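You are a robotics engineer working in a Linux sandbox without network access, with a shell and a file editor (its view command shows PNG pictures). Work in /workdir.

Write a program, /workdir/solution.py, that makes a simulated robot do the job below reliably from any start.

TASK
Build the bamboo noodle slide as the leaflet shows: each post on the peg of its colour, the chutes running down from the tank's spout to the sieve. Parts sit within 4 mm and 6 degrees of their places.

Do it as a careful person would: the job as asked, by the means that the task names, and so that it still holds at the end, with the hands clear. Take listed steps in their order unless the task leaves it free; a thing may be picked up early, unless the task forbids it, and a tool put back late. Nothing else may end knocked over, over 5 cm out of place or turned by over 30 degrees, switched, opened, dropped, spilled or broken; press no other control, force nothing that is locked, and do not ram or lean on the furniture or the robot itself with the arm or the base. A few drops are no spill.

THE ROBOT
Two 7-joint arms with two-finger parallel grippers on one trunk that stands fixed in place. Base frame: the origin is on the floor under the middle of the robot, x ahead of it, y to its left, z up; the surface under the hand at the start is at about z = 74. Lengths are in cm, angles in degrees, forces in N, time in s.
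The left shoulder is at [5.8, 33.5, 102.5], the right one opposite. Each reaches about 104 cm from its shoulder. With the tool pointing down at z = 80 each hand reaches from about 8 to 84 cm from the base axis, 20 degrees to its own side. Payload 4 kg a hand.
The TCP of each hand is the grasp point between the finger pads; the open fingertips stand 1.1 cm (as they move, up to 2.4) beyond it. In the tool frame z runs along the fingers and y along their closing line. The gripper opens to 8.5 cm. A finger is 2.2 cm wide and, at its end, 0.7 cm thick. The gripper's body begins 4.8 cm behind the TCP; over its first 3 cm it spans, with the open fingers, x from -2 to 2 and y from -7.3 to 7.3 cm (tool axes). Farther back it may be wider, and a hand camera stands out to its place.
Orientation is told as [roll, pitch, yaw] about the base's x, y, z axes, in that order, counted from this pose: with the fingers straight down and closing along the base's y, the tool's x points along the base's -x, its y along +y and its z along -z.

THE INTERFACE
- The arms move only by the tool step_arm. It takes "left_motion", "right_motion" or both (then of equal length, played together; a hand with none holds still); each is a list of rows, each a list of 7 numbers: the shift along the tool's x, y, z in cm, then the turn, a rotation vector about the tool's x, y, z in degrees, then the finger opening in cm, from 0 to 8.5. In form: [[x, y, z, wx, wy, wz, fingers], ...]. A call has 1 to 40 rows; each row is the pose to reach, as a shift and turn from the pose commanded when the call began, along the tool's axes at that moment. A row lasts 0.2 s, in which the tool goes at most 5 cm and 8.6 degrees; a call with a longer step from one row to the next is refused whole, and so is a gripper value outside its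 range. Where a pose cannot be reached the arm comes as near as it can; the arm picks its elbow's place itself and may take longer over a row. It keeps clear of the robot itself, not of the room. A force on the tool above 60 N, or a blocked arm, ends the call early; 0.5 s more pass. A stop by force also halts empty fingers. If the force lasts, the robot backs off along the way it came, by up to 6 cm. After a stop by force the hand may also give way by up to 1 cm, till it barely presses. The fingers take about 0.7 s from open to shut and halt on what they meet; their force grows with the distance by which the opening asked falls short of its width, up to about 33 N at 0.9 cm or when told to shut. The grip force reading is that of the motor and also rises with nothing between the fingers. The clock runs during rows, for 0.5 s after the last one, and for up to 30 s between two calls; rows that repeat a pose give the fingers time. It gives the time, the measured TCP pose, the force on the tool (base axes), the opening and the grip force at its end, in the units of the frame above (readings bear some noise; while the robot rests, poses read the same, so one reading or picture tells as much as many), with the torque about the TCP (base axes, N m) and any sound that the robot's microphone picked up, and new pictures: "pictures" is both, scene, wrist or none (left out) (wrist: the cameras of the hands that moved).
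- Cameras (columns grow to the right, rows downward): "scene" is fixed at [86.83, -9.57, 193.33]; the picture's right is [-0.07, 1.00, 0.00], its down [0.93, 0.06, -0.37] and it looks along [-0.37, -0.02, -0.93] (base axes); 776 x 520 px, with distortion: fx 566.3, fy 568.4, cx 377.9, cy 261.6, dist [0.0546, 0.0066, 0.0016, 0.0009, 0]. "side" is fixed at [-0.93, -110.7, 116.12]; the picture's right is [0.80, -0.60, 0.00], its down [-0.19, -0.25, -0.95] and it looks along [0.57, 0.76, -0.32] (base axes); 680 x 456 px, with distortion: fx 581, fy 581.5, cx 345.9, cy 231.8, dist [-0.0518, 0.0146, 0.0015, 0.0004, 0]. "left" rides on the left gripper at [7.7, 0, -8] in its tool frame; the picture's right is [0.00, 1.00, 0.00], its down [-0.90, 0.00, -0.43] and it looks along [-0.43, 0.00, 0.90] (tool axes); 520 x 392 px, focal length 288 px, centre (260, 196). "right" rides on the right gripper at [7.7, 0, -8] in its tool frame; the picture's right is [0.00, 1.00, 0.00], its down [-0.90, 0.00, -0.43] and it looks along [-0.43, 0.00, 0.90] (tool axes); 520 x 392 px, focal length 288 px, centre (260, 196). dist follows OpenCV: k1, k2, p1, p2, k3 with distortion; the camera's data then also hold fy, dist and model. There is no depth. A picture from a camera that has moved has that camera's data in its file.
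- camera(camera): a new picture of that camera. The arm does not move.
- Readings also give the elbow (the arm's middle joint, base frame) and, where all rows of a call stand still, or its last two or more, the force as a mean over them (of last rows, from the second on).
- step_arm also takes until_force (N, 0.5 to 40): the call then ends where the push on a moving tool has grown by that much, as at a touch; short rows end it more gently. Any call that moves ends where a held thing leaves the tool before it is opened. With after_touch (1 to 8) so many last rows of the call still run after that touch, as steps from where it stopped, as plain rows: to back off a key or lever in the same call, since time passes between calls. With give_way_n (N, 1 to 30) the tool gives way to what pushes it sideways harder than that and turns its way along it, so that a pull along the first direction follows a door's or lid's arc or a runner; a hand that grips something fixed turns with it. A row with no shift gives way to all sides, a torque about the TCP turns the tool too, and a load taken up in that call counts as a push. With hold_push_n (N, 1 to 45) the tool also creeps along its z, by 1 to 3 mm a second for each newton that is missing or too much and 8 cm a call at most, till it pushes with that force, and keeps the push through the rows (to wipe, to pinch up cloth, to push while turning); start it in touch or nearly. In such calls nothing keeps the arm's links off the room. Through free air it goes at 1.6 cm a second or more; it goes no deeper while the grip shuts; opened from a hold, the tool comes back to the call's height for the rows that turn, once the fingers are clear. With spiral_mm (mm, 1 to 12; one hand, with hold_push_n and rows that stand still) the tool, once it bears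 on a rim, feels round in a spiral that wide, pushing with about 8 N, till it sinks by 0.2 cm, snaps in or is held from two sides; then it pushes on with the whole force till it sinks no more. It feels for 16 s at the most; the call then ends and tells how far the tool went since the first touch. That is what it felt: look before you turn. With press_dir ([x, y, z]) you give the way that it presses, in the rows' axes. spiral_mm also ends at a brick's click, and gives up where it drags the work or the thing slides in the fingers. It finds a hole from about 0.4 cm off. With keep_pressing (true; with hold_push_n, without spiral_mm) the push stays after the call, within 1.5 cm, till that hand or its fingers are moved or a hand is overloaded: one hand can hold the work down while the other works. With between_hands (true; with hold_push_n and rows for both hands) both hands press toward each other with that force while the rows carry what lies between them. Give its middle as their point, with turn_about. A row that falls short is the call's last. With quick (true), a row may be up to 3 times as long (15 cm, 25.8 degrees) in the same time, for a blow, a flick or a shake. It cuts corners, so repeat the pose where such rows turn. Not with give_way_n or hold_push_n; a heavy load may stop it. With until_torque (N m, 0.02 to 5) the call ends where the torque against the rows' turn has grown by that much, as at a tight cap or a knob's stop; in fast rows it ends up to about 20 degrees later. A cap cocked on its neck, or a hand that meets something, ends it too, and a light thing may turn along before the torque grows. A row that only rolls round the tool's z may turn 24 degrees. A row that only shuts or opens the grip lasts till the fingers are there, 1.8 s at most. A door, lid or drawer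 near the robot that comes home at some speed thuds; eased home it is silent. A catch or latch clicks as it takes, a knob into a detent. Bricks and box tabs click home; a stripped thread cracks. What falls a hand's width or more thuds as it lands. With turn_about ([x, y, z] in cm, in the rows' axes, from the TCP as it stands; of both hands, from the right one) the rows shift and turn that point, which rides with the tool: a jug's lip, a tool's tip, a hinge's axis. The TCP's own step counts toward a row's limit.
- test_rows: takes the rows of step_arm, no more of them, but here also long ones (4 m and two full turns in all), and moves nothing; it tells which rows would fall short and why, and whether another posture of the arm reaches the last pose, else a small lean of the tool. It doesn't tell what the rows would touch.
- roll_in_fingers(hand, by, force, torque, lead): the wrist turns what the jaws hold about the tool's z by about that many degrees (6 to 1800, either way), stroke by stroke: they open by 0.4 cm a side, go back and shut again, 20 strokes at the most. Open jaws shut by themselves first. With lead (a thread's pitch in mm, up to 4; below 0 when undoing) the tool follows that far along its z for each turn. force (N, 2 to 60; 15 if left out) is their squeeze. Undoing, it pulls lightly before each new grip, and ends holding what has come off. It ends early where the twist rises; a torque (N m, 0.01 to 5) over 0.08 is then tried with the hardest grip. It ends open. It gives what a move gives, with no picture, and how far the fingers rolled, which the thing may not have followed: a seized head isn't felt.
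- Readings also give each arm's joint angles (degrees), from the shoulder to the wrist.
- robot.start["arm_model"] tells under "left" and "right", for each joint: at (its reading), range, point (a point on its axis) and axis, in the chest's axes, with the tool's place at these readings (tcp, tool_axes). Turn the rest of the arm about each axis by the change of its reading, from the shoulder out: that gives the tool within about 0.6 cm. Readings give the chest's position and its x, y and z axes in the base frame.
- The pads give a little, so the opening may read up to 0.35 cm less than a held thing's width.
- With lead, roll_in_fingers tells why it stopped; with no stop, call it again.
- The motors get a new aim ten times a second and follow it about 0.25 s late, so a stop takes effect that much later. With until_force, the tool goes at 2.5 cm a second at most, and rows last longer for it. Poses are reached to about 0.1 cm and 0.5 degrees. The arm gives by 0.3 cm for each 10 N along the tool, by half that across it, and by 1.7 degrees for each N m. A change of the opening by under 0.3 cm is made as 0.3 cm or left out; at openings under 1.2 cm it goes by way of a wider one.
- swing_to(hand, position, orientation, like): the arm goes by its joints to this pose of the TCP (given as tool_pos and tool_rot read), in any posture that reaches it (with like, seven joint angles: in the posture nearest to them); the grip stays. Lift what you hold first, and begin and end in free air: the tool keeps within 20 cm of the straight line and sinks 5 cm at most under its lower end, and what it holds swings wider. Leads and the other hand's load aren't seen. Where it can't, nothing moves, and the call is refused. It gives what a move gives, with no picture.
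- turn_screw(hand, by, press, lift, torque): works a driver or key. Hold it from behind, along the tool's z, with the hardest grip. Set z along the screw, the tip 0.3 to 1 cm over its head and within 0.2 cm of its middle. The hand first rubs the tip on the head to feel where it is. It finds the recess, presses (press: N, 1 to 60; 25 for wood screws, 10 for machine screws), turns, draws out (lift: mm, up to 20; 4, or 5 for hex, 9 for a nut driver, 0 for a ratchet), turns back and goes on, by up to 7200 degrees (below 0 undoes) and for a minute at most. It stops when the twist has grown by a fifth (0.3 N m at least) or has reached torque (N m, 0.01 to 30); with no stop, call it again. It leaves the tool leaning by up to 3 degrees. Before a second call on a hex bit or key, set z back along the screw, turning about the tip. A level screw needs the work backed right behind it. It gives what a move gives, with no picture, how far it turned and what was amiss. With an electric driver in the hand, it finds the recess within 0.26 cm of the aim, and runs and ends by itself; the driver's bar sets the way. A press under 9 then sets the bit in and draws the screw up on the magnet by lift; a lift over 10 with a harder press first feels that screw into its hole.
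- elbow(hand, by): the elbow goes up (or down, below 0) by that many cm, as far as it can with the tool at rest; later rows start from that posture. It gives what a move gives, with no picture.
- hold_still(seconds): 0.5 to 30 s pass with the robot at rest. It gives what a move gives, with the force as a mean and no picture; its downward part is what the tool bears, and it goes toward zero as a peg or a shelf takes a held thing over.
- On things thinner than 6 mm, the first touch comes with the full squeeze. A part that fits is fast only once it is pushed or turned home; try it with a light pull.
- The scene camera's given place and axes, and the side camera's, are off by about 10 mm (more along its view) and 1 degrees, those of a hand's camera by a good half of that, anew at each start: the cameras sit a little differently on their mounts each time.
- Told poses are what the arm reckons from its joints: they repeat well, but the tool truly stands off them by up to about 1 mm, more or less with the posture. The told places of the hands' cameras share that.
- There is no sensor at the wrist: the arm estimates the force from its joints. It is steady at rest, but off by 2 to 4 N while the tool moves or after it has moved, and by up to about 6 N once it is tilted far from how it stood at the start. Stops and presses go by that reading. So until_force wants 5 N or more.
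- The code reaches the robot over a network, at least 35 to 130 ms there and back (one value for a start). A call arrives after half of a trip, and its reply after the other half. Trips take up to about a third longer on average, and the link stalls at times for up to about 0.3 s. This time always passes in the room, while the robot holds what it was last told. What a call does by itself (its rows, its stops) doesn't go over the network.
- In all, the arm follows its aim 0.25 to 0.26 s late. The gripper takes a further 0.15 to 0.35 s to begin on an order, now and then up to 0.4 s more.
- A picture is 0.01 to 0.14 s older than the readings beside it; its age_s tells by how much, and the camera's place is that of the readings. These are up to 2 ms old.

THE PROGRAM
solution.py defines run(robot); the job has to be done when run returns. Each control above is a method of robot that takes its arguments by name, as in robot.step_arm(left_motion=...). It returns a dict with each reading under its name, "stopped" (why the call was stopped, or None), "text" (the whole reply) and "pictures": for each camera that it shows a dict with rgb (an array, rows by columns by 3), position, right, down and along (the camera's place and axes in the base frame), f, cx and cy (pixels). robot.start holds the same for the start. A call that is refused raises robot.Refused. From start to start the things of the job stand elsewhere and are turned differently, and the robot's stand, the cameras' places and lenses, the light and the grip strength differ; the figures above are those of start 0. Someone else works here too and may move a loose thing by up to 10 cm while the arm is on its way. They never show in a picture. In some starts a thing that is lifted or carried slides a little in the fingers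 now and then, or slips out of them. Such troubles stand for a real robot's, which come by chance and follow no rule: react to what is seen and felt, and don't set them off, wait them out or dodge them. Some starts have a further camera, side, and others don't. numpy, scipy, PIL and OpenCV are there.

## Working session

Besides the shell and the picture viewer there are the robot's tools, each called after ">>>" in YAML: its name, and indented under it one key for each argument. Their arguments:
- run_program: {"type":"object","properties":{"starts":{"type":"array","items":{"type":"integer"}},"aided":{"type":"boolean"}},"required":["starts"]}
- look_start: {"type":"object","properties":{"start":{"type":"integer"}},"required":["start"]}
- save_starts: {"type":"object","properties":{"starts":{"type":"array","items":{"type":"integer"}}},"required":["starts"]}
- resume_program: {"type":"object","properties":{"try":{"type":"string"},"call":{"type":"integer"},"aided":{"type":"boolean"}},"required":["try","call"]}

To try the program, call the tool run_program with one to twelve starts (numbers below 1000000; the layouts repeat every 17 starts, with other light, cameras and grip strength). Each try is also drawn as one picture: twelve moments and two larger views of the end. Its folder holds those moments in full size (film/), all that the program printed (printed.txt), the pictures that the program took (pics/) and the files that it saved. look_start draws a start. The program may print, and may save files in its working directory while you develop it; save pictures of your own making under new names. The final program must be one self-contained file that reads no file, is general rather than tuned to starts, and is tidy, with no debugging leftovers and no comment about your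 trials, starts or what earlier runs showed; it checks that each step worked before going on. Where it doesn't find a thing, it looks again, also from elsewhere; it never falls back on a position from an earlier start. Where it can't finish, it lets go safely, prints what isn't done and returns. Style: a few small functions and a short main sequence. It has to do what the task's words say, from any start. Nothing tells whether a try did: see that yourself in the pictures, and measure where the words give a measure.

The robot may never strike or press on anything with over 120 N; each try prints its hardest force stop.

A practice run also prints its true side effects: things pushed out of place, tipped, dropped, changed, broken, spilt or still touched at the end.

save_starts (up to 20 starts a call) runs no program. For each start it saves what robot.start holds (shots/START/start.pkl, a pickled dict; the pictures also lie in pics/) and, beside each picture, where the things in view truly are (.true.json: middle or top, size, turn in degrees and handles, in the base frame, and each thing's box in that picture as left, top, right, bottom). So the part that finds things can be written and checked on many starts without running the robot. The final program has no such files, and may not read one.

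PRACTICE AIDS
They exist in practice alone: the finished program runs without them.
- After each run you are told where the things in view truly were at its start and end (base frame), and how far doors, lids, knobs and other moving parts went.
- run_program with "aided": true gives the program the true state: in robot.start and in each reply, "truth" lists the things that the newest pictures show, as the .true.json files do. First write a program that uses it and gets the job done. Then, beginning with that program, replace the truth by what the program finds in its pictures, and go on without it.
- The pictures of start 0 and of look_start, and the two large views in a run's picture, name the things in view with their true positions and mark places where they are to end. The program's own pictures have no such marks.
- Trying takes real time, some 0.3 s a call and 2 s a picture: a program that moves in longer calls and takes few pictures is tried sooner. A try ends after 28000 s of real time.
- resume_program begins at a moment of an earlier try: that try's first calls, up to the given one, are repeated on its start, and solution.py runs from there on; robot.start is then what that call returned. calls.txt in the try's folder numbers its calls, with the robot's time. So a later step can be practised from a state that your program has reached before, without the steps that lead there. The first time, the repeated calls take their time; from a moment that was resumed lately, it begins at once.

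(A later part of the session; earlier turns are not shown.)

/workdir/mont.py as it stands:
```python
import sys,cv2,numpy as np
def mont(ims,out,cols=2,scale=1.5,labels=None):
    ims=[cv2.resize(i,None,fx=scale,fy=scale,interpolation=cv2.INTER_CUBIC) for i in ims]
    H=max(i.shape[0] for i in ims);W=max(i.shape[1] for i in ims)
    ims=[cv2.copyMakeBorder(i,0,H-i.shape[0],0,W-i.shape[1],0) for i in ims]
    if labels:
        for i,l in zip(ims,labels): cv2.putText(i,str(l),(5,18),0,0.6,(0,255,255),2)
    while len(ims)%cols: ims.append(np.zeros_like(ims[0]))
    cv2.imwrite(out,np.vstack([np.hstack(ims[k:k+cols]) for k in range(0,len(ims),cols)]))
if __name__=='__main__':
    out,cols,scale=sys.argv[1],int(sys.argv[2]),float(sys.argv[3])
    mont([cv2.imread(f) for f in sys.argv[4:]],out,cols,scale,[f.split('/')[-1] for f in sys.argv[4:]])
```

```bash
cd /workdir; cat src/c_sight.py; cat dev/tail.py; cat dev/sv.py; sed -n 1,40p runs/027_start36/log.txt | cut -c1-200
```

```text
# ---------------------------------------------------------------- pictures

# For each paint: hue, saturation, spread along and across the hue, log brightness and its spread, contrast with
# the surroundings and its spread, and how common the paint is.
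COLOURS = np.array([
    (76, 0.43, 0.10, 0.060, 4.50, 0.45, -0.05, 0.35, 1.0),
    (46, 0.28, 0.07, 0.022, 5.10, 0.45, 0.25, 0.35, 1.0),
    (34, 0.38, 0.08, 0.022, 4.85, 0.40, 0.00, 0.25, 1.0),
    (24, 0.41, 0.06, 0.018, 5.20, 0.22, 0.00, 0.12, 3.0),
    (23, 0.60, 0.08, 0.035, 4.70, 0.40, 0.10, 0.35, 0.3),
    (22, 0.26, 0.08, 0.020, 4.65, 0.30, -0.20, 0.30, 3.0),
    (5, 0.56, 0.08, 0.040, 4.90, 0.45, 0.00, 0.30, 0.3),
    (45, 0.60, 0.08, 0.028, 4.90, 0.45, 0.10, 0.30, 0.3),
    (226, 0.40, 0.12, 0.050, 4.70, 0.50, -0.10, 0.35, 0.3),
    (30, 0.03, 0.05, 0.025, 5.25, 0.35, 0.35, 0.25, 1.0),
    (30, 0.01, 0.05, 0.030, 4.95, 0.30, 0.00, 0.12, 3.0),
    (30, 0.05, 0.12, 0.060, 3.70, 0.55, -0.20, 0.45, 2.0)])
CELL, BORDER = 0.5, 50
gripper_of = lru_cache(64)(make_gripper)


def features(rgb):
    """Two opponent colour axes, log brightness and contrast for each pixel."""
    r, g, b = np.moveaxis(rgb, -1, 0)
    top = rgb.max(-1) + 8
    around = cv2.medianBlur(np.clip(top[::2, ::2], 0, 255).astype("u1"), 15)
    around = cv2.resize(around, top.shape[::-1]).astype("f4")
    return (r - (g + b) / 2) / top, 0.866 * (g - b) / top, np.log(top), np.log(top / around)


def paint_odds(rgb):
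    """How likely each paint is at each pixel, from 0 to 255."""
    a, b, light, contrast = features(rgb)
    odds = [np.full_like(a, 2e-3)]
    for hue, saturation, along, across, bright, bright_by, lift, lift_by, share in COLOURS.astype("f4"):
        cos, sin = np.cos(np.radians(hue)), np.sin(np.radians(hue))
        off = (((a * cos + b * sin - saturation) / along) ** 2 + ((b * cos - a * sin) / across) ** 2
               + ((light - bright) / bright_by) ** 2 + ((contrast - lift) / lift_by) ** 2)
        odds.append(share / (along * across * bright_by * lift_by) * (1 + off / 8) ** -6)
    odds = np.array(odds) / sum(odds)
    odds[WOOD] += 0.4 * odds[PALE]
    odds[PALE] += 0.8 * odds[WHITE] * (light > 5.45)
    slope = np.hypot(*np.gradient(light)) + np.hypot(*np.gradient(a)) + np.hypot(*np.gradient(b))
    edge = cv2.dilate(slope ** 4 / (slope ** 4 + 0.04 ** 4), np.ones((3, 3)))
    return (255 * np.array([*odds, odds[WHITE] + odds[GREY], edge]).clip(0, 1)).astype("u1")


def grey_of(pictures):
    """The colour that grey has in a camera's pictures."""
    pixels = np.vstack([rgb[::4, ::4].reshape(-1, 3) for rgb in pictures]).astype(float)
    pixels = pixels[(pixels.min(1) > 85) & (pixels.max(1) < 245)]
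    tints, grey = pixels / pixels.mean(1, keepdims=True), np.ones(3)
    for reach in (0.16, 0.12, 0.08, 0.08):
        grey = np.median(tints[norm(tints - grey, axis=1) < reach], axis=0)
    return grey


class View:
    """A picture from a hand's camera."""

    def __init__(self, hand, picture):
        axes = Rotation.from_matrix(np.c_[picture["right"], picture["down"], picture["along"]])
        self.hand, self.told, self.raw = hand, frame(axes.as_matrix(), picture["position"]), picture["rgb"]
        self.focal, self.middle = picture["f"], np.array([picture["cx"], picture["cy"]]) - 0.5
        self.size = np.array(self.raw.shape[1::-1])
        self.gripper = Thing(gripper_of(round(min(hand.read("gripper_width"), 8.5), 1)), hand.pose)

    @property
    def T(self):
        return self.told @ self.hand.mount

    @cached_property
    def rgb(self):
        return cv2.GaussianBlur((self.raw / self.hand.grey).astype("f4"), (0, 0), 0.7)

    @cached_property
    def odds(self):
        return paint_odds(self.rgb)

    def project(self, points):
        """Pixels and depths of points; those behind the camera land outside the picture."""
        own = (points - self.T[:3, 3]) @ self.T[:3, :3]
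        depth = np.maximum(own[..., 2:], 1e-3)
        return own[..., :2] / depth * self.focal + self.middle, depth[..., 0]

    def inside(self, spots, margin=2):
        return ((spots > margin) & (spots < self.size - 1 - margin)).all(-1)

    def rays(self, spots):
        return unit(np.c_[(spots - self.middle) / self.focal, np.ones(len(spots))]) @ self.T[:3, :3].T

    def cast(self, things, spots):
        """What the pixels should show; the camera's own gripper is the last owner."""
        return cast([*things, self.gripper], self.T[:3, 3], self.rays(spots))

    def chance(self, paints, spots):
        column, row = np.moveaxis(np.clip(np.rint(spots), 0, self.size - 1).astype(int), -1, 0)
        return self.odds[paints % FACE, row, column] / 255

    def flattened(self, image, plane, cells, beyond=0):
        """An image of this view laid on a grid of cells along a frame's x (rows) and y (columns)."""
        lens = np.array([[self.focal, 0, self.middle[0]], [0, self.focal, self.middle[1]], [0, 0, 1]])
        warp = lens @ (inv(self.T) @ plane)[:3, [1, 0, 3]] * (CELL, CELL, 1)
        return cv2.warpPerspective(image, warp, cells[::-1], borderValue=beyond,
                                   flags=cv2.WARP_INVERSE_MAP | cv2.INTER_NEAREST)

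    def faces(self, thing):
        spot, depth = self.project(thing.centre)
        return depth > 2 and self.inside(spot, -0.7 * self.focal * thing.shape.radius / depth)


# ---------------------------------------------------------------- fitting a model to pictures

Outline = namedtuple("Outline", "view points along paints worth")
TRIALS = np.random.default_rng(0).normal(size=(400, 6)) * np.linspace(0, 1, 400)[:, None] ** 0.3


def across(view, points, along):
    """The pixels of edge points and the edges' normals there."""
    spots = view.project(points)[0]
    return spots, unit(view.project(points + 0.01 * along)[0] - spots) @ [[0, -1], [1, 0]]


def outline(view, things, others):
    """The edges of things that a view should show, with the paints on their two sides."""
    eye = view.T[:3, 3]
    ranges = [norm(t.centre - eye) for t in things]
    edges = [t.edges(eye, (3 + t.shape.radius / 6) * np.clip(far / 28, 0.4, 1) * far / view.focal)
             for t, far in zip(things, ranges)]
    points, along = (np.vstack(column) for column in zip(*edges))
    seen = view.inside(view.project(points)[0], 4)
    points, along = points[seen], along[seen]
    spots, normals = across(view, points, along)
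    sides = view.cast([*things, *others], np.vstack([spots - 0.2 * normals, spots + 0.2 * normals]))
    depth, paint, owner = (values.reshape(2, -1) for values in sides)
    keep = ((paint[0] != paint[1]) | (owner[0] != owner[1])) & (owner < len(things) + len(others)).all(0)
    keep &= (depth.min(0) > norm(points - eye, axis=1) - 0.6) & ((owner >= 0) & (owner < len(things))).any(0)
    paints, normals = paint[:, keep] % FACE, normals[keep]
    alike = ((normals @ normals[::5].T) ** 16).sum(1) / (len(normals) / 5 + 1)
    worth = np.where(paints[0] == paints[1], 0.5, 1) * (0.3 / np.maximum(alike, 0.12)) ** 0.8
    return Outline(view, points[keep], along[keep], paints, worth)


def crossings(line, spots, normals, reach):
    """For each edge point: the three offsets along its normal that look most like that edge, and how much so."""
    offsets = np.arange(-reach - 1, reach + 1.1, 0.5)
    probe = spots[:, None] + offsets[:, None] * normals[:, None]
    beside = 1.2 * (normals @ [[0, -1], [1, 0]])[:, None]
    rgb = sum(cv2.remap(line.view.rgb, (probe + k * beside).astype("f4"), None, cv2.INTER_CUBIC,
                        borderMode=cv2.BORDER_REPLICATE) for k in (-1, 0, 1)) / 3
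    slope = norm(rgb[:, 2:] - rgb[:, :-2], axis=2)
    before, here, after, probe = slope[:, :-2], slope[:, 1:-1], slope[:, 2:], probe[:, 2:-2]
    likeness = ((here >= before) & (here > after)) * here ** 2 / (here ** 2 + 8 ** 2)
    for sign, own, other in ((-1, *line.paints), (1, *line.paints[::-1])):
        chance = line.view.chance(np.where(own > 0, own, other)[:, None], probe + sign * 1.6 * normals[:, None])
        likeness = likeness * (0.3 + 0.7 * np.sqrt(np.where(own[:, None] > 0, chance, 1 - chance)))
    exact = offsets[2:-2] + 0.25 * (before - after) / np.minimum(before - 2 * here + after, -1e-6)
    best = np.argsort(-likeness, axis=1)[:, :3]
    return np.take_along_axis(exact, best, 1), np.take_along_axis(likeness, best, 1)


def evidence_of(line, change, axes, reach):
    """How the edge points' offsets follow a small motion along and about the axes, and where their edges may be."""
    view, points = line.view, moved(change, line.points)
    spots, normals = across(view, points, line.along @ change[:3, :3].T)
    depth = view.project(points)[1][:, None]
    pull = np.c_[normals * view.focal, -((spots - view.middle) * normals).sum(1)] / depth @ view.T[:3, :3].T
    gain = np.c_[pull @ axes[:3, :3], np.radians(np.cross(points - axes[:3, 3], pull)) @ axes[:3, :3]]
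    pixels = int(np.clip(2.5 * np.percentile(norm(gain * reach, axis=1), 80), 3, 40))
    return gain, *crossings(line, spots, normals, pixels), line.worth


def agreement(gain, offsets, likeness, step, blur):
    """How well each edge candidate agrees with a motion."""
    return likeness * np.exp(-0.5 * ((offsets - (step @ gain.T)[..., None]) / blur) ** 2)


def fit(things, views, others, spread, axes=None):
    """The motion that lays the things' edges on those in the views, and the share of edges that then match.

    The spread says how far the things may be off, along and about the axes (the room's, at their centre).
    """
    axes = shift(*things[0].centre) if axes is None else axes
    spread, total, change, match = np.array(spread, float), np.zeros(6), SAME, 0.0
    for stage in range(3):
        if stage < 2:
            placed, drawn = [thing.after(change) for thing in things], change
            lines = [outline(view, shown, others) for view in views if (shown := list(filter(view.faces, placed)))]
            lines = [line for line in lines if len(line.points) > 5]
            if sum(len(line.points) for line in lines) < 15:
                return SAME, 0.0
        here = change @ axes
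        found = [evidence_of(line, change @ inv(drawn), here, spread * (1, 0.2, 0)[stage]) for line in lines]
        gain, offsets, likeness, worth = (np.concatenate(column) for column in zip(*found))
        step, blur = np.zeros(6), (2.5, 1.5, 0.8)[stage]
        if stage == 0:
            few = slice(None, None, len(gain) // 300 + 1)
            blur = max(1.5, 0.35 * np.median(norm(gain * spread, axis=1)))
            scores = agreement(gain[few], offsets[few], likeness[few], TRIALS * spread, blur).max(2) @ worth[few]
            step = TRIALS[np.argmax(scores * (1 - 0.01 * (TRIALS ** 2).sum(1)))] * spread
        for blur in np.geomspace(blur, 0.8, 8):
            fits = agreement(gain, offsets, likeness, step, blur) + 1e-9
            target = (fits * offsets).sum(1) / fits.sum(1)
            weight = worth * fits.sum(1) / (fits.sum(1) + 0.15) / max(blur, 1.5) ** 2
            step = np.linalg.solve((gain.T * weight) @ gain + np.diag(spread ** -2),
                                   gain.T @ (weight * target) - total / spread ** 2)
        total += step
        change = here @ shift(*step[:3]) @ turn(*step[3:]) @ inv(axes)
        match = np.average(agreement(gain, offsets, likeness, step, 1.0).max(1), weights=worth)
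    return change, match


def colour_match(thing, views, others):
    """How well the pixels that a thing should cover have its colours; small patches count almost as large ones."""
    sums, counts = np.full(FACE, 1.5), np.full(FACE, 4.0)
    for view in filter(lambda view: view.faces(thing), views):
        spots = view.project(thing.skin[::len(thing.shape.skin) // 400 + 1])[0]
        spots = 0.92 * spots + 0.08 * spots.mean(0)
        spots = spots[view.inside(spots)]
        _, paint, owner = view.cast([thing, *others], spots)
        paint, spots = paint[owner == 0] % FACE, spots[owner == 0]
        sums += np.bincount(paint, np.sqrt(view.chance(paint, spots)), FACE)
        counts += np.bincount(paint, minlength=FACE)
    return np.average((sums / counts)[thing.shape.paints], weights=counts[thing.shape.paints] ** 0.25)


# ---------------------------------------------------------------- searching the table


@lru_cache
def template(shape, rest):
    """Groups of points that show from above on a resting shape, each with its paint and its weight."""
    thing, rng, seen = Thing(shape, shape.rests[rest]), np.random.default_rng(1), []
    aims = thing.centre + rng.uniform(-1, 1, (5, 4000, 3)) * (shape.radius + 1.5)
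    eyes = thing.centre + 90 * unit(np.array([(0, 0, 2), (1, 0, 2), (-1, 0, 2), (0, 1, 2), (0, -1, 2)]))
    for eye, rays in zip(eyes, unit(aims - eyes[:, None])):
        depth, paint, _ = cast([thing], eye, rays)
        seen.append(np.c_[eye + rays * np.minimum(depth, 200)[:, None], paint % FACE][paint % FACE % BLACK > 0])
    seen = rng.permutation(np.vstack(seen))
    counts = np.bincount(seen[:, 3].astype(int))
    groups = [(paint, seen[seen[:, 3] == paint][:50, :3], counts[paint] ** 0.3 / (counts ** 0.3).sum())
              for paint in np.flatnonzero(counts)]
    rims = rng.permutation(thing.edges(eyes[0], 0.3)[0])
    rims = rims[cast([thing], eyes[0], unit(rims - eyes[0]))[0] > norm(rims - eyes[0], axis=1) - 0.2][:50]
    gap = cKDTree(thing.skin[:, :2]).query(aims[0, :, :2])[0]
    around = np.c_[aims[0, (gap > 0.7) & (gap < 1.5), :2][:40], np.full(40, np.median(rims[:, 2]))]
    return groups + [(EDGE, rims, 0.6), (EDGE, around, -0.3), (counts.argmax(), around, -0.3)]


class Evidence:
    """How much of each paint the views show at the points of a grid, where known things leave them open."""

    def __init__(self, views, known, low, high):
        self.corner = np.array(low) - BORDER * CELL
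        self.cells = tuple(((np.array(high) - low) / CELL).astype(int) + 2 * BORDER)
        self.views, self.floors, self.layers = views, [], {}
        for view in views:
            spots = np.stack(np.meshgrid(*[np.arange(1, n, 3.0) for n in view.size]), -1)
            depth, _, owner = view.cast(known, spots.reshape(-1, 2))
            height = view.T[2, 3] + view.rays(spots.reshape(-1, 2))[:, 2] * np.minimum(depth, 500)
            covers = np.array([bool(thing.shape.grips) for thing in known] + [True, False])
            floor = np.where(covers[owner], 999, np.where(owner < 0, 0, height)).reshape(spots.shape[:2])
            self.floors.append(cv2.resize(cv2.dilate(floor.astype("f4"), np.ones((2, 2))), tuple(view.size),
                                          interpolation=cv2.INTER_NEAREST))

    def layer(self, paint, z):
        """The mean chance of a paint at a height; paint 0 gives which views see each point."""
        if (paint, z) not in self.layers:
            grid = shift(*self.corner, z), self.cells
            if paint == 0:
                layer = np.array([v.flattened(f, *grid, 999) < z + 1.5 for v, f in zip(self.views, self.floors)])
            else:
                shown = np.sqrt(np.array([v.flattened(v.odds[paint], *grid) for v in self.views], "f4") / 255)
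                layer = (shown * self.layer(0, z)).sum(0) / (self.layer(0, z).sum(0, dtype="f4") + 0.3)
            self.layers[paint, z] = layer
        return self.layers[paint, z]

    def table(self):
        """The near right and far left corners of the grey top."""
        grey = self.layer(CHINA, TABLE_TOP)[BORDER:-BORDER, BORDER:-BORDER] > 0.6
        right, left = np.flatnonzero(grey[28:96].mean(0) > 0.5)[[0, -1]]
        near = np.argmax(grey[:, right:left].mean(1) > 0.5)
        return self.corner + CELL * (BORDER + np.array([(near, right), (len(grey), left)]))

    def candidates(self, shape, rest, height, count):
        """The poses in which a shape resting at a height best explains the colours."""
        upright = shape.is_round and abs(shape.rests[rest][2, 2]) > 0.99
        yaws = 360 * spaced(360, 360 if upright else min(15, 60 / shape.radius))
        rows, columns = np.array(self.cells) - 2 * BORDER
        scores = np.zeros((len(yaws), rows, columns), "f4")
        for (paint, points, weight), (score, yaw) in itertools.product(template(shape, rest), zip(scores, yaws)):
            cells = np.rint(moved(shift(z=height) @ turn(z=yaw), points) / CELL).astype(int) + (BORDER, BORDER, 0)
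            total = np.zeros_like(score)
            for row, column, level in cells:
                total += self.layer(paint, level * CELL)[row:row + rows, column:column + columns]
            score += weight / len(points) * total
        peaks = np.argwhere(scores == ndimage.maximum_filter(scores, (3, 7, 7), mode=("wrap", "nearest", "nearest")))
        peaks = peaks[np.argsort(-scores[tuple(peaks.T)])[:count]]
        return [shift(*self.corner + CELL * (peak[1:] + BORDER), height) @ turn(z=yaws[peak[0]]) @ shape.rests[rest]
                for peak in peaks]


import pickle, time, traceback, os
np.set_printoptions(precision=2, suppress=True, linewidth=250)
LOG = dict(f=None, n=0, t=0, calls=0, truth=None, snaps=[])
SH = {x.name: x for x in [BASE, LEAFLET, *KIT, *TRAYS]}
def note(*a):
    if LOG['f'] is None: LOG['f'] = open('log.txt', 'w')
    a = [np.round(np.array(x, float), 2) if isinstance(x, (list, np.ndarray)) else x for x in a]
    print(f"[{LOG['calls']} {LOG['t']:.0f}s]", *[str(x).replace('\n', ' ') for x in a], file=LOG['f'], flush=True)
def desc(t):
    return f'{t.shape.name} {t.centre.round(2)} yaw {heading(t.T[:3,0]):.1f} tilt {angle(t.T[:3,2],UP):.1f}'
def gap(A, B):
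    return np.r_[B[:3, 3] - A[:3, 3], turn_of(B @ inv(A))].round(2)
def truth_near(t):
    tr = LOG['truth']; tr = tr['things'] if isinstance(tr, dict) else tr
    if not tr: return ''
    b = min(tr, key=lambda x: norm(np.array(x['centre']) - t.centre))
    return f"true {b['centre']} {b['yaw']} {b['tilt']}" if norm(np.array(b['centre']) - t.centre) < 3 else ''
def snap(name, v, things, others, *a):
    LOG['n'] += 1
    note(name, f"#{LOG['n']}", *a, desc(things[0]), truth_near(things[0]))
    LOG['snaps'].append(dict(n=LOG['n'], name=name, png=cv2.imencode('.png', v.raw)[1] if not LOG['snaps'] or LOG.get('v') is not v else None, told=v.told, mount=v.hand.mount, grey=v.hand.grey,
        side=v.hand.side, pose=v.gripper.T, width=v.hand.read('gripper_width'), things=[(t.shape.name, t.T) for t in things], others=[(t.shape.name, t.T) for t in others], truth=LOG['truth']))
    LOG['v'] = v
class Proxy:
    def __init__(s, r): s.r = r; s.start = r.start; s.Refused = r.Refused; s.f = open('replies.txt', 'w')
    def __getattr__(s, name):
        def call(**k):
            LOG['calls'] += 1
            o = getattr(s.r, name)(**k)
            LOG['t'] = o.get('time_s', LOG['t'])
            if name == 'camera': LOG['truth'] = o.get('truth')
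            print(LOG['calls'], name, {a: (len(b), np.round(b[-1], 2).tolist()) if a.endswith('motion') else b for a, b in k.items()}, o['text'].replace('\n', ' | ')[:1500] if name != 'camera' else '', file=s.f, flush=True)
            if LOG['calls'] > MAXCALLS: raise SystemExit
            return o
        return call
MAXCALLS = 900
RESUME = None
def dump(t): return None if t is None else (t.shape.name, t.T)
def undump(d): return None if d is None else Thing(SH[d[0]], d[1])
real_survey = survey
STATES = {}
def checkpoint(bench, index):
    if RESUME and len(RESUME) > 2 and index > RESUME[2]: raise SystemExit
    if index in STATES: return
    STATES[index] = dict(call=LOG['calls'], base=dump(bench.base), area=bench.area, fixtures=list(map(dump, bench.fixtures)), loose=list(map(dump, bench.loose)),
        built={k: dump(t) for k, t in bench.built.items()}, hands=[(h.mount, h.grey, h.opening) for h in bench.hands])
    pickle.dump(STATES, open('states.pkl', 'wb'))
    note('STEP', index)
def survey(bench, scatter):
    if not RESUME: return real_survey(bench, scatter)
    d = RESUME[0]; LOG['calls'] = d['call']
    bench.base, bench.area, bench.fixtures, bench.loose = undump(d['base']), d['area'], list(map(undump, d['fixtures'])), list(map(undump, d['loose']))
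    bench.built = {k: undump(t) for k, t in d['built'].items()}; bench.surveyed = True
    for h, (h.mount, h.grey, h.opening) in ((h, x) for h, x in zip(bench.hands, d['hands'])): pass
real_run = run
def run(robot):
    t = time.process_time()
    try: real_run(Proxy(robot))
    except BaseException: note('CRASH', traceback.format_exc()); print(traceback.format_exc()[-600:])
    note('cpu', time.process_time() - t)
    pickle.dump(LOG['snaps'], open('snaps.pkl', 'wb'))
"""python dev/sv.py RUN n1 n2 ... : overlay snaps"""
import sys
exec(open('dev/off.py').read())
class H_:
    def __init__(s,d): s.mount=d['mount'];s.grey=d['grey'];s.side=d['side'];s.pose=d['pose'];s.w=d['width']
    def read(s,n): return s.w
def snaps(run):
    S=pickle.load(open(glob.glob(f'runs/{run}*/snaps.pkl')[0],'rb'));png=None
    for d in S:
        if d['png'] is not None: png=d['png']
        d['png']=png
    return {d['n']:d for d in S}
def view_of(d):
    T=d['told'];raw=cv2.imdecode(d['png'],1)
    return View(H_(d),dict(right=T[:3,0],down=T[:3,1],along=T[:3,2],position=T[:3,3],rgb=raw,f=288.3,cx=260,cy=196))
def things_of(l): return [Thing(SH[n],T) for n,T in l]
if __name__=='__main__':
    S=snaps(sys.argv[1]);ims=[]
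    for n in map(int,sys.argv[2:]):
        d=S[n];v=view_of(d)
        im=draw(v,things_of(d['things']),Z=1.5 if len(sys.argv)>4 else 2,others=things_of(d['others']))
        cv2.putText(im,f"{n} {d['name']}",(5,22),0,0.7,(0,255,255),2);ims.append(im)
    while len(ims)%2 and len(ims)>1: ims.append(ims[0]*0)
    cv2.imwrite('v/a.png',np.vstack([np.hstack(ims[i:i+2]) for i in range(0,len(ims),2)]))
[1 7s] travel left [ 42.  62. 108.] None [ 0.04  0.02  0.   -0.2   0.3  -0.  ] [-34.2  20.4   7.3  75.1  -2.6  84.4  41.4]
[2 10s] travel right [ 48.   -10.6  107.41] None [ 0.05  0.01  0.   -0.2  -0.   -0.  ] [ 30.1  18.7  15.3  80.6 -18.6  78.1  77.6]
[4 13s] travel right [ 62.   -30.6  107.41] None [-0.08  0.02 -0.08  0.2   0.   -0.1 ] [  3.2  36.5  18.7  52.1 -24.2  95.4 100.7]
[6 16s] travel right [ 40.   -47.6  107.41] None [ 0.09 -0.06  0.05  0.3   0.   -0.1 ] [-15.3  13.   22.4  88.8 -15.5  87.5 129.5]
[8 19s] travel right [ 55.   -59.6  107.41] None [ 0.08  0.07  0.09 -0.2  -0.19  0.35] [-27.   42.9  23.1  41.  -26.3 107.2 129.4]
[10 25s] travel right [ 42.   -68.4  107.41] None [-0.07  0.01  0.03 -0.2   0.19 -0.05] [  4.8  34.6  78.1  79.4 -29.2  79.4 -20.9]
[13 30s] travel right [ 62.   -46.4  107.41] None [ 0.   -0.03  0.06  0.    0.1   0.08] [  9.   38.2  35.8  52.9  -8.5  89.8 -70.8]
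[15 33s] travel right [ 44.   -28.4  107.41] None [ 0.1   0.06 -0.05  0.    0.   -0.3 ] [  44.5   13.    34.9   90.     6.1   81.7 -100.8]
[17 37s] travel right [ 42. -62. 108.] None [0.01 0.   0.   0.1  0.1  0.  ] [-48.5  21.5 -14.5  74.2   5.3  84.8  34.4]
[18 40s] travel left [ 62.    29.6  107.41] None [ 0.02  0.03 -0.01  0.3  -0.19 -0.05] [-12.4  37.5 -19.   51.6  -2.5  91.9  87. ]
[20 43s] travel left [ 42.    17.6  107.41] None [ 0.03 -0.1  -0.04 -0.2   0.    0.3 ] [ -8.4   9.9 -25.   92.9  -9.   74.5  76.3]
[22 46s] travel left [ 55.     0.6  107.41] None [-0.11  0.01  0.    0.1   0.   -0.1 ] [ 16.   36.4 -24.2  54.6   2.9  83.5  54.8]
[24 52s] travel left [ 44.    -1.6  107.41] None [-0.01  0.02 -0.04 -0.    0.    0.1 ] [  56.4   37.1   20.3   51.4   -1.6  101.9 -129.2]
[26 54s] travel left [ 60.    14.4  107.41] None [-0.01 -0.12  0.06 -0.    0.    0.1 ] [  32.6   43.3   21.6   40.    -1.6  102.7 -106.2]
[28 57s] travel left [ 42.    30.4  107.41] None [ 0.2   0.14 -0.08 -0.    0.   -0.4 ] [  35.9    8.8   24.3   93.7    9.7   81.3 -103.8]
[30 67s] travel left [54.61 -3.91 98.55] None [ 0.08  0.02  0.01 -0.13  0.06  0.12] [ 33.   52.5   2.7  36.2 -11.8  99.  -52.2]
[32 74s] travel left [37.47 -8.5  96.24] None [-0.01 -0.02 -0.03  0.1  -0.2  -0.11] [ 29.3  40.2 -41.2  73.8  22.3  76.5 110.7]
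[34 81s] travel left [ 42.  62. 108.] None [-0.12  0.02  0.08  0.1  -0.1  -0.1 ] [-33.2  21.    8.7  74.4  -3.1  85.   41.6]
[35 86s] travel right [ 46.26 -10.05  96.24] None [-0.09 -0.05 -0.    0.18 -0.38 -0.08] [ 12.   27.1 -29.   91.1  17.5  64.3 -65.5]
[37 92s] travel right [38.53 -5.59 96.24] None [ 0.02 -0.01 -0.02 -0.16  0.27  0.22] [ -5.6  40.9 -74.   95.5  37.4  73.6  64.9]
[39 94s] base base [41.87 -8.51 75.7 ] yaw -89.6 tilt 0.0 [ 20.  -69.   92.   50.5] leaflet [69.54 -6.63 87.46] yaw -1.1 tilt 0.0 post tray [40.92 22.31 74.95] yaw 0.2 tilt 0.0 chute tray [ 43.62 -41.
[39 94s] search 0.47 chute [ 49.11 -41.36  77.26] yaw 83.4 tilt 0.4 
[39 94s] search 0.36 chute [ 42.37 -40.58  77.19] yaw 83.3 tilt 0.6 
[39 94s] search 0.44 chute [ 63.28 -46.53  75.63] yaw 72.5 tilt 78.8 
[39 94s] search 0.45 tub [ 31.62 -36.23  76.92] yaw 179.9 tilt 0.4 
[39 94s] search 0.6 sieve [ 30.05 -59.39  75.61] yaw 179.8 tilt 2.3 
[39 94s] search 0.46 tank [44.85 41.97 77.91] yaw 58.9 tilt 0.3 
[39 94s] search 0.56 cup [38.76 19.29 77.17] yaw 179.8 tilt 0.6 
[39 94s] search 0.55 cup [29.34 12.16 77.11] yaw -179.7 tilt 0.2 
[39 94s] search 0.33 white post [52.69 31.58 82.83] yaw -180.0 tilt 0.0 
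[39 94s] search 0.32 white post [45.87 31.52 82.82] yaw -180.0 tilt 0.4 
[39 94s] search 0.34 blue post [52.7  25.36 81.09] yaw 179.9 tilt 0.1 
[39 94s] search 0.29 blue post [45.89 25.32 81.1 ] yaw -180.0 tilt 0.3 
[39 94s] search 0.42 yellow post [23.87 23.18 78.63] yaw -179.9 tilt 0.9 
[39 94s] search 0.35 yellow post [45.89 19.14 79.31] yaw 180.0 tilt 1.0 
[39 94s] search 0.35 red post [65.07 33.02 76.43] yaw -179.7 tilt 1.6 
[39 94s] search 0.28 red post [45.93 12.93 77.51] yaw 179.9 tilt 0.8 
[39 94s] search 0.63 lid [31.78 41.85 75.2 ] yaw -179.9 tilt 4.2 
[39 94s] search 0.42 spout [50.03 12.28 75.5 ] yaw -23.8 tilt 89.7 
[39 94s] STEP 0
```

```bash
cd /workdir; cat src/a_geometry.py; python dev/sv.py 027_start36 89 90 94 98; ls runs/027_start36 | head -20
```

```text
"""Builds the bamboo noodle slide of the leaflet.

The hand cameras are calibrated on the base, every part is found by fitting its model to the pictures, and each
part is measured again before it is gripped, in the fingers, and once it is in its place. Units: cm, degrees, N.
"""
import itertools
from collections import Counter, namedtuple
from contextlib import suppress
from functools import cached_property, lru_cache, partial
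from operator import itemgetter

import cv2
import numpy as np
from numpy.linalg import inv, norm
from scipy import ndimage
from scipy.optimize import least_squares
from scipy.spatial import cKDTree
from scipy.spatial.transform import Rotation

# ---------------------------------------------------------------- frames

UP = np.array([0.0, 0.0, 1.0])
SAME = np.eye(4)


def frame(rotation=np.eye(3), place=(0, 0, 0)):
    T = np.eye(4)
    T[:3, :3], T[:3, 3] = rotation, place
    return T


def shift(x=0.0, y=0.0, z=0.0):
    return frame(place=(x, y, z))


def turn(x=0.0, y=0.0, z=0.0):
    """A turn given as a rotation vector."""
    return frame(cv2.Rodrigues(np.radians([x, y, z], dtype=float))[0])


def turn_of(T):
    return Rotation.from_matrix(T[:3, :3]).as_rotvec(degrees=True)


def moved(T, points):
    return np.asarray(points, float) @ T[:3, :3].T + T[:3, 3]


def unit(v):
    return v / np.maximum(norm(v, axis=-1, keepdims=True), 1e-9)


def angle(a, b):
    return np.degrees(np.arccos(np.clip(unit(np.asarray(a, float)) @ unit(np.asarray(b, float)), -1, 1)))


def heading(v):
    return np.degrees(np.arctan2(v[1], v[0]))


def nudged(T, step, about=(0, 0, 0)):
    """T shifted by step[:3] and turned by step[3:] (outer axes) about one of its own points."""
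    pivot = moved(T, about)
    return shift(*(pivot + step[:3])) @ turn(*step[3:]) @ shift(*-pivot) @ T


def spaced(length, step):
    """Fractions of a length, evenly spread about a step apart."""
    count = max(1, int(np.ceil(length / step)))
    return (np.arange(count) + 0.5) / count


# ---------------------------------------------------------------- solids

GREEN, PALE, WOOD, BOARD, COPPER, BROWN, RED, YELLOW, BLUE, WHITE, GREY, BLACK, CHINA, EDGE = range(1, 15)
FACE = 16  # added to a paint to tell two neighbouring faces of one colour apart


class Box:
    def __init__(self, T, size, paint):
        self.T, self.back, self.half, self.paints = T, inv(T), np.array(size) / 2, [paint]
        self.centre, self.radius = T[:3, 3], norm(self.half)

    def hit(self, eye, rays):
        """Depth and paint where rays (in the solid's frame) first meet it."""
        rays = np.where(np.abs(rays) < 1e-9, 1e-9, rays)
        middle, reach = -eye / rays, self.half / np.abs(rays)
        enter, leave = (middle - reach).max(1), (middle + reach).min(1)
        return np.where((enter < leave) & (enter > 0), enter, np.inf), np.full(len(rays), self.paints[0])

    def edges(self, eye, step):
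        """Points on the lines that may show as edges from the eye, and the lines' directions."""
        points, along = [], []
        for axis, a, b in itertools.product(range(3), (-1, 1), (-1, 1)):
            s = 2 * spaced(2 * self.half[axis], step) - 1
            points.append(np.roll(np.c_[s, a + 0 * s, b + 0 * s], axis, 1) * self.half)
            along.append(np.tile(np.eye(3)[axis], (len(s), 1)))
        return np.vstack(points), np.vstack(along)

    def skin(self, step):
        grid = np.meshgrid(*[np.linspace(-1, 1, int(2 * h / step) + 2) for h in self.half])
        points = np.stack(grid, -1).reshape(-1, 3)
        return points[np.abs(points).max(1) == 1] * self.half


class Lathe:
    """A profile of (radius, height, paint of the next stretch) spun about z; a half one keeps only x > 0.

    The profile runs outward along the bottom, up the outside and inward along the top.
    """

    def __init__(self, T, profile, half=False):
        self.T, self.back, self.is_half = T, inv(T), half
        self.corners = np.array([p[:2] for p in profile], float)
        self.paints = np.array([p[2] for p in profile[:-1]])
        self.start, self.run = self.corners[:-1], np.diff(self.corners, axis=0)
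        self.a, self.b = unit(self.run)[:, 1], -unit(self.run)[:, 0]
        self.c = self.a * self.start[:, 0] + self.b * self.start[:, 1]
        middle = (self.corners[:, 1].min() + self.corners[:, 1].max()) / 2
        self.centre, self.radius = moved(T, (0, 0, middle)), norm(self.corners - (0, middle), axis=1).max()

    def hit(self, eye, rays):
        a, b, (x, y, z) = self.a, self.b, rays.T[:, :, None]
        k = self.c - b * eye[2]
        A = a * a * (x * x + y * y) - (b * z) ** 2
        B = a * a * (eye[0] * x + eye[1] * y) + k * b * z
        C = a * a * (eye[0] ** 2 + eye[1] ** 2) - k * k
        with np.errstate(all="ignore"):
            t = np.where(a == 0, k / np.minimum(b * z, -1e-9), (-B - np.sign(a) * np.sqrt(B * B - A * C)) / A)
            r = np.hypot(eye[0] + t * x, eye[1] + t * y) - self.start[:, 0]
            h = eye[2] + t * z - self.start[:, 1]
            s = (r * self.run[:, 0] + h * self.run[:, 1]) / (self.run ** 2).sum(1)
            good = (t > 0) & (s >= 0) & (s <= 1) & (np.abs(a * r + b * h) < 1e-3)
            if self.is_half:
                good &= eye[0] + t * x > 0
        t = np.where(good, t, np.inf)
        return t.min(1), self.paints[t.argmin(1)]

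    def circle(self, r, z, step):
        w = 2 * np.pi * spaced(2 * np.pi * r, step)
        return np.c_[r * np.cos(w), r * np.sin(w), z + 0 * w], np.c_[-np.sin(w), np.cos(w), 0 * w]

    def edges(self, eye, step):
        lines = [self.circle(r, z, step) for r, z in np.unique(self.corners, axis=0) if r > 0]
        for start, run, a, b, c in zip(self.start, self.run, self.a, self.b, self.c):
            lean, reach = c - b * eye[2], a * np.hypot(eye[0], eye[1])
            for side in (-1, 1) if abs(lean) < abs(reach) else ():
                w = np.arctan2(eye[1], eye[0]) + side * np.arccos(lean / reach)
                plane = np.array([[np.cos(w), np.sin(w), 0], [0, 0, 1]])
                s = spaced(norm(run), step)[:, None]
                lines.append(((start + s * run) @ plane, unit(run @ plane) + 0 * s))
        points, along = (np.vstack(column) for column in zip(*lines))
        keep = (points[:, 0] > 0) | (not self.is_half)
        return points[keep], along[keep]

    def skin(self, step):
        rings = [start + s * run for start, run in zip(self.start, self.run)
                 for s in np.linspace(0, 1, int(norm(run) / step) + 2)[:-1]] + [self.corners[-1]]
        points = np.vstack([self.circle(r, z, step)[0] for r, z in rings])
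        return points[(points[:, 0] > 0) | (not self.is_half)]


class Shape:
    """Solids joined rigidly; it rests at certain tilts, spins change nothing and lookalike turns change little."""

    def __init__(self, name, solids, rests=((0, 0),), spins=(SAME,), grips=(), lookalikes=(), step=0.4):
        self.name, self.solids, self.spins, self.grips = name, solids, np.array(spins), grips
        self.lookalikes, self.paints = lookalikes, list({p % FACE for s in solids for p in s.paints} - {BLACK})
        self.skin = np.vstack([moved(s.T, s.skin(step)) for s in solids])
        self.centre = (self.skin.min(0) + self.skin.max(0)) / 2
        self.radius = norm(self.skin - self.centre, axis=1).max() + 0.1
        self.rests = [self.grounded(turn(*tilt)) for tilt in rests]
        self.is_round = len(spins) > 2

    def grounded(self, T):
        """The pose T moved so that the shape stands on the origin."""
        return shift(*-moved(T, self.centre)[:2], -moved(T, self.skin)[:, 2].min()) @ T


class Thing:
    """A shape at a pose."""

    def __init__(self, shape, T):
        self.shape, self.T = shape, T

    @property
    def centre(self):
        return moved(self.T, self.shape.centre)

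    @property
    def skin(self):
        return moved(self.T, self.shape.skin)

    def after(self, change):
        return Thing(self.shape, change @ self.T)

    def edges(self, eye, step):
        points, along = [], []
        for solid in self.shape.solids:
            T = self.T @ solid.T
            own_points, own_along = solid.edges((eye - T[:3, 3]) @ T[:3, :3], step)
            points.append(moved(T, own_points))
            along.append(own_along @ T[:3, :3].T)
        return np.vstack(points), np.vstack(along)


def passing(eye, rays, ball):
    """Which rays pass through the ball that holds a shape or solid."""
    to = ball.centre - eye
    return np.flatnonzero(to @ to - (rays @ to) ** 2 < ball.radius ** 2)


def cast(things, eye, rays):
    """Depth, paint and index of the thing that each unit ray meets first (inf, 0, -1 where it meets none)."""
    depth, paint, owner = np.full(len(rays), np.inf), np.zeros(len(rays), int), np.full(len(rays), -1)
    for index, thing in enumerate(things):
        own_eye, own_rays = (eye - thing.T[:3, 3]) @ thing.T[:3, :3], rays @ thing.T[:3, :3]
        near = passing(own_eye, own_rays, thing.shape)
        for solid in thing.shape.solids if len(near) else ():
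            some = near[passing(own_eye, own_rays[near], solid)]
            if len(some):
                t, p = solid.hit(moved(solid.back, own_eye), own_rays[some] @ solid.T[:3, :3])
                first = t < depth[some]
                depth[some[first]], paint[some[first]], owner[some[first]] = t[first], p[first], index
    return depth, paint, owner
calls.txt
film
film.png
log.txt
pics
printed.txt
replies.txt
snaps.pkl
solution.py
states.pkl
```

View /workdir/v/a.png

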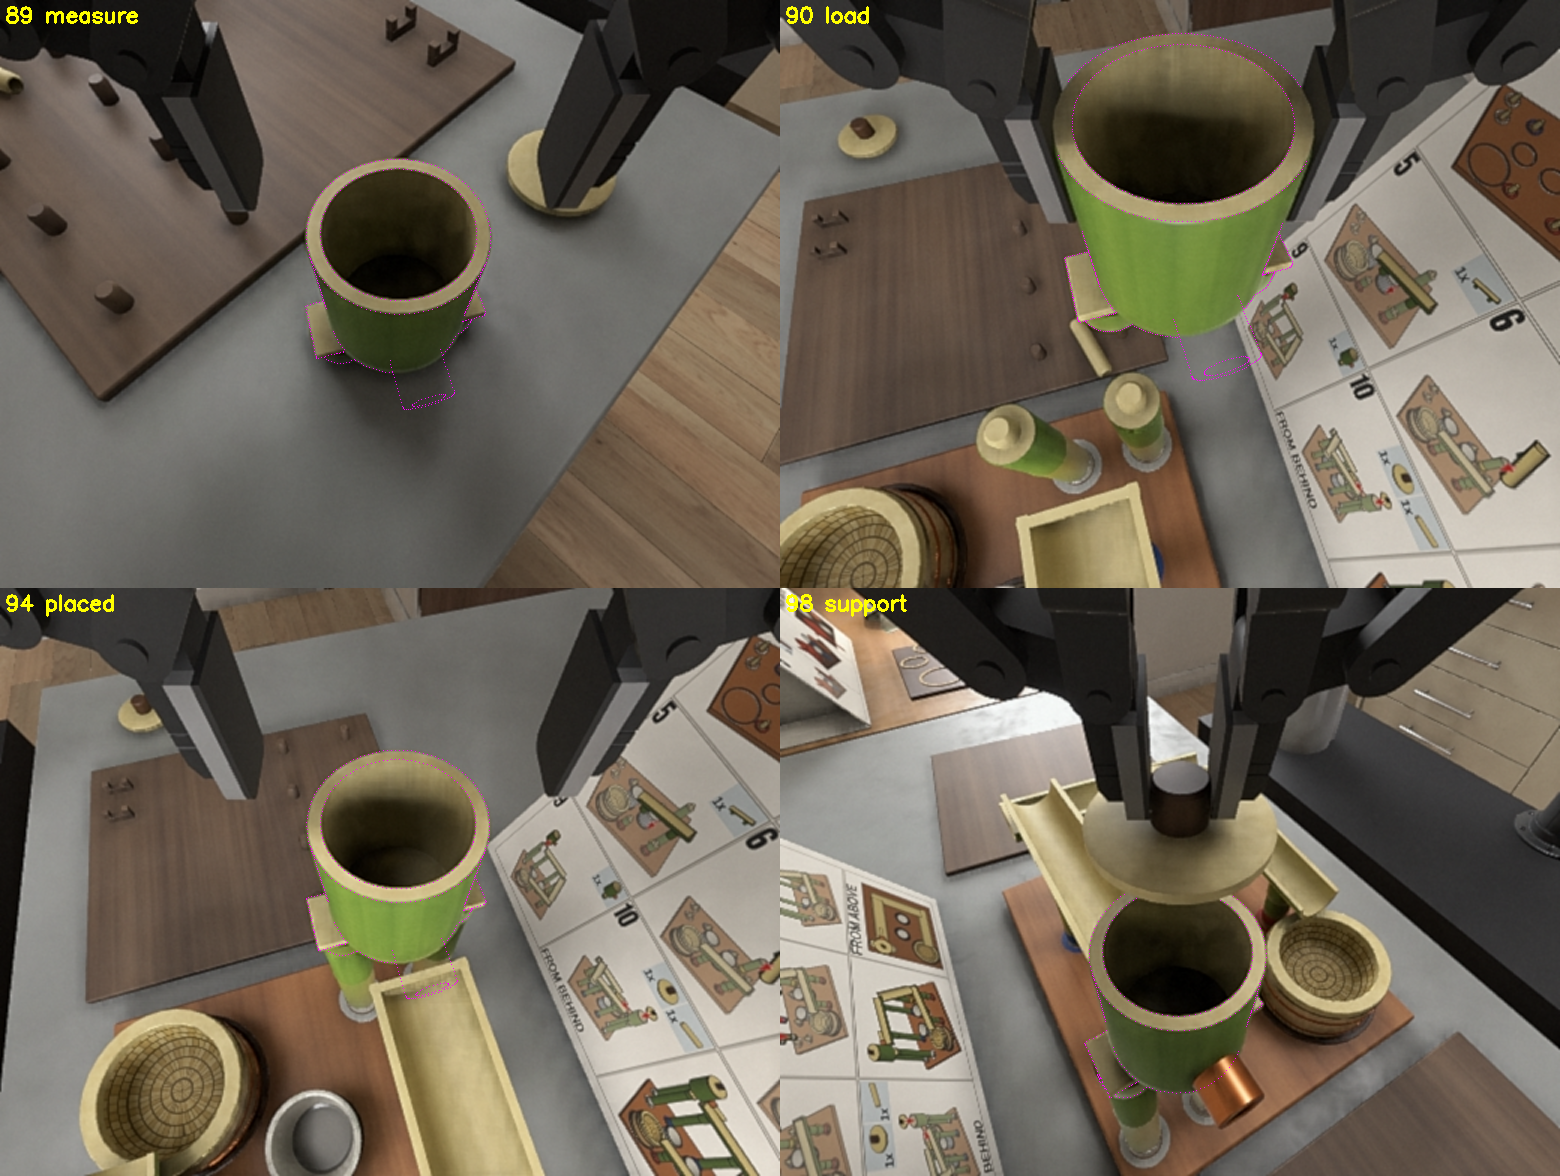

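```bash
cd /workdir; cat dev/off.py; ls dev; ls runs/027_start36/pics | head -50; ls runs
```

```text
import pickle,glob,sys,time,os
for f in sorted(glob.glob('src/[a-h]_*.py')): exec(compile(open(f).read(),f,'exec'))
from mont import mont
np.set_printoptions(precision=2,suppress=True,linewidth=170)
class FakeRobot:
    def __init__(s,st): s.start=st
def load(s):
    L=pickle.load(open(glob.glob(f'runs/00[78]_start{s}/exp.pkl')[0],'rb'))
    H={sd:Hand(FakeRobot(L[0][2]),sd) for sd in SIDES};V=[];truth={}
    for sd,c,o,t in L:
        H[sd].reading=o;V.append(View(H[sd],c))
    for h in H.values(): h.grey=grey_of([v.raw for v in V if v.hand is h])
    return H,V
NAMES={'noodle slide base':BASE,'bamboo chute':CHUTE,'bamboo water tank':TANK,'cane spout':SPOUT,'tank lid':LID,'striped dipping cup':CUP,**{f'{n}-banded bamboo post':POSTS[b] for n,b in(('red',RED),('yellow',YELLOW),('blue',BLUE),('white',WHITE))}}
def truth_of(s):
    import json
    T={}
    for f in glob.glob(f'shots/{s}/pics/*.true.json'):
        for t in json.load(open(f))['things']: T[(t['name'],*t['centre'])]=t
    return list(T.values())
def draw(v,things,Z=2,others=(),base=None):
    im=cv2.resize(v.raw[:,:,::-1] if base is None else base,None,fx=Z,fy=Z,interpolation=cv2.INTER_CUBIC)
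    for t in things:
        if v.faces(t):
            l=outline(v,[t],[o for o in [*things,*others] if o is not t])
            for u in v.project(l.points)[0]: cv2.circle(im,tuple(((u+.5)*Z-.5).round().astype(int)),1 if Z>1.5 else 0,(255,0,255),-1)
    return im[::-1,::-1].copy()
PAL=np.array([(255,0,255),(0,200,0),(150,230,255),(60,140,190),(0,100,255),(0,40,140),(50,60,90),(0,0,255),(0,255,255),(255,0,0),(255,255,255),(130,130,130),(0,0,0)],'u1')
def paints(v): return PAL[v.odds[:13].argmax(0)][::-1,::-1].copy()
def loadcal(s):
    H,V=load(s);bT,m=pickle.load(open(f'dev/cal{s}.pkl','rb'))
    for k in H:H[k].mount=m[k]
    return H,V,Thing(BASE,bT)
def desc(t):
    z=t.T[:3,2];return f'{t.shape.name:12s} {t.centre.round(1)} yaw {heading(t.T[:3,0]):.0f} tilt {angle(z,UP):.0f}'
SH={x.name:x for x in [BASE,LEAFLET,*KIT,*TRAYS]}
def found(s): return [Thing(SH[n],T) for n,T in pickle.load(open(f'dev/found{s}.pkl','rb'))]
def crop(v,th,others,size=300,R=None,show=True,paint=False):
    u,d=v.project(th.centre);r=(R or th.shape.radius*1.15)*v.focal/d;k=size/2/r
    M=np.array([[-k,0,size/2+k*u[0]],[0,-k,size/2+k*u[1]]])
    im=cv2.warpAffine(PAL[v.odds[:13].argmax(0)] if paint else v.raw[:,:,::-1],M,(size,size),flags=cv2.INTER_NEAREST if paint else cv2.INTER_CUBIC)
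    if show:
        for p in v.project(outline(v,[th],others).points)[0]: cv2.circle(im,tuple((M@np.r_[p,1]).round().astype(int)),1,(255,0,255),-1)
    return im
def bestviews(V,th,others,n):
    return sorted([v for v in V if v.faces(th) and v.inside(v.project(th.centre)[0],25)],key=lambda v:-len(outline(v,[th],others).points))[:n]
all4.sh
cal0.pkl
cal1.pkl
cal10.pkl
cal11.pkl
cal12.pkl
cal13.pkl
cal14.pkl
cal15.pkl
cal16.pkl
cal2.pkl
cal3.pkl
cal4.pkl
cal5.pkl
cal6.pkl
cal7.pkl
cal8.pkl
cal9.pkl
ed.py
extra_spout.py
found0.pkl
found1.pkl
found10.pkl
found11.pkl
found12.pkl
found13.pkl
found14.pkl
found15.pkl
found16.pkl
found2.pkl
found3.pkl
found4.pkl
found5.pkl
found6.pkl
found7.pkl
found8.pkl
found9.pkl
miss.py
mk.sh
ms.py
off.py
ortho.py
pix.pkl
res.py
shp.py
survey0.py
sv.py
t1.py
t10.py
t11.py
t12.py
t13.py
t14.py
t15.py
t16.py
t17.py
t18.py
t19.py
t2.py
t20.py
t21.py
t22.py
t23.py
t24.py
t25.py
t26.py
t27.py
t28.py
t29.py
t3.py
t4.py
t5.py
t6.py
t7.py
t8.py
t9.py
tail.py
tr.sh
z.py
z2.py
000_left.json
000_left.png
000_right.json
000_right.png
000_scene.json
000_scene.png
000_side.json
000_side.png
004_right.json
004_right.png
007_right.json
007_right.png
009_right.json
009_right.png
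012_right.json
012_right.png
016_right.json
016_right.png
019_right.json
019_right.png
021_right.json
021_right.png
025_left.json
025_left.png
028_left.json
028_left.png
030_left.json
030_left.png
033_left.json
033_left.png
035_left.json
035_left.png
038_left.json
038_left.png
041_left.json
041_left.png
044_left.json
044_left.png
048_right.json
048_right.png
052_right.json
052_right.png
057_left.json
057_left.png
063_left.json
063_left.png
068_left.json
068_left.png
072_right.json
072_right.png
002_start0
003_start0
004_start0
005_start0
005_start10
005_start2
005_start6
006_start0
007_start0
007_start1
007_start2
007_start3
007_start4
007_start5
007_start6
007_start7
007_start8
008_start10
008_start11
008_start12
008_start13
008_start14
008_start15
008_start16
008_start9
009_start0
010_start0
011_start0
011_start1
012_start1
012_start2
012_start3
012_start4
012_start5
012_start6
013_start3
014_start3
015_start1
015_start2
015_start4
015_start5
016_start2
017_start6
017_start7
017_start8
017_start9
018_start9
019_start10
019_start11
019_start12
019_start13
020_start0
020_start14
020_start15
020_start16
021_start12
021_start2
021_start3
021_start4
022_start2
023_start17
023_start18
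023_start19
023_start20
023_start21
023_start22
024_start18
025_start21
025_start23
025_start24
025_start25
025_start26
025_start27
026_start28
026_start29
026_start30
026_start31
026_start32
026_start33
027_start32
027_start33
027_start34
027_start35
027_start36
027_start37
```

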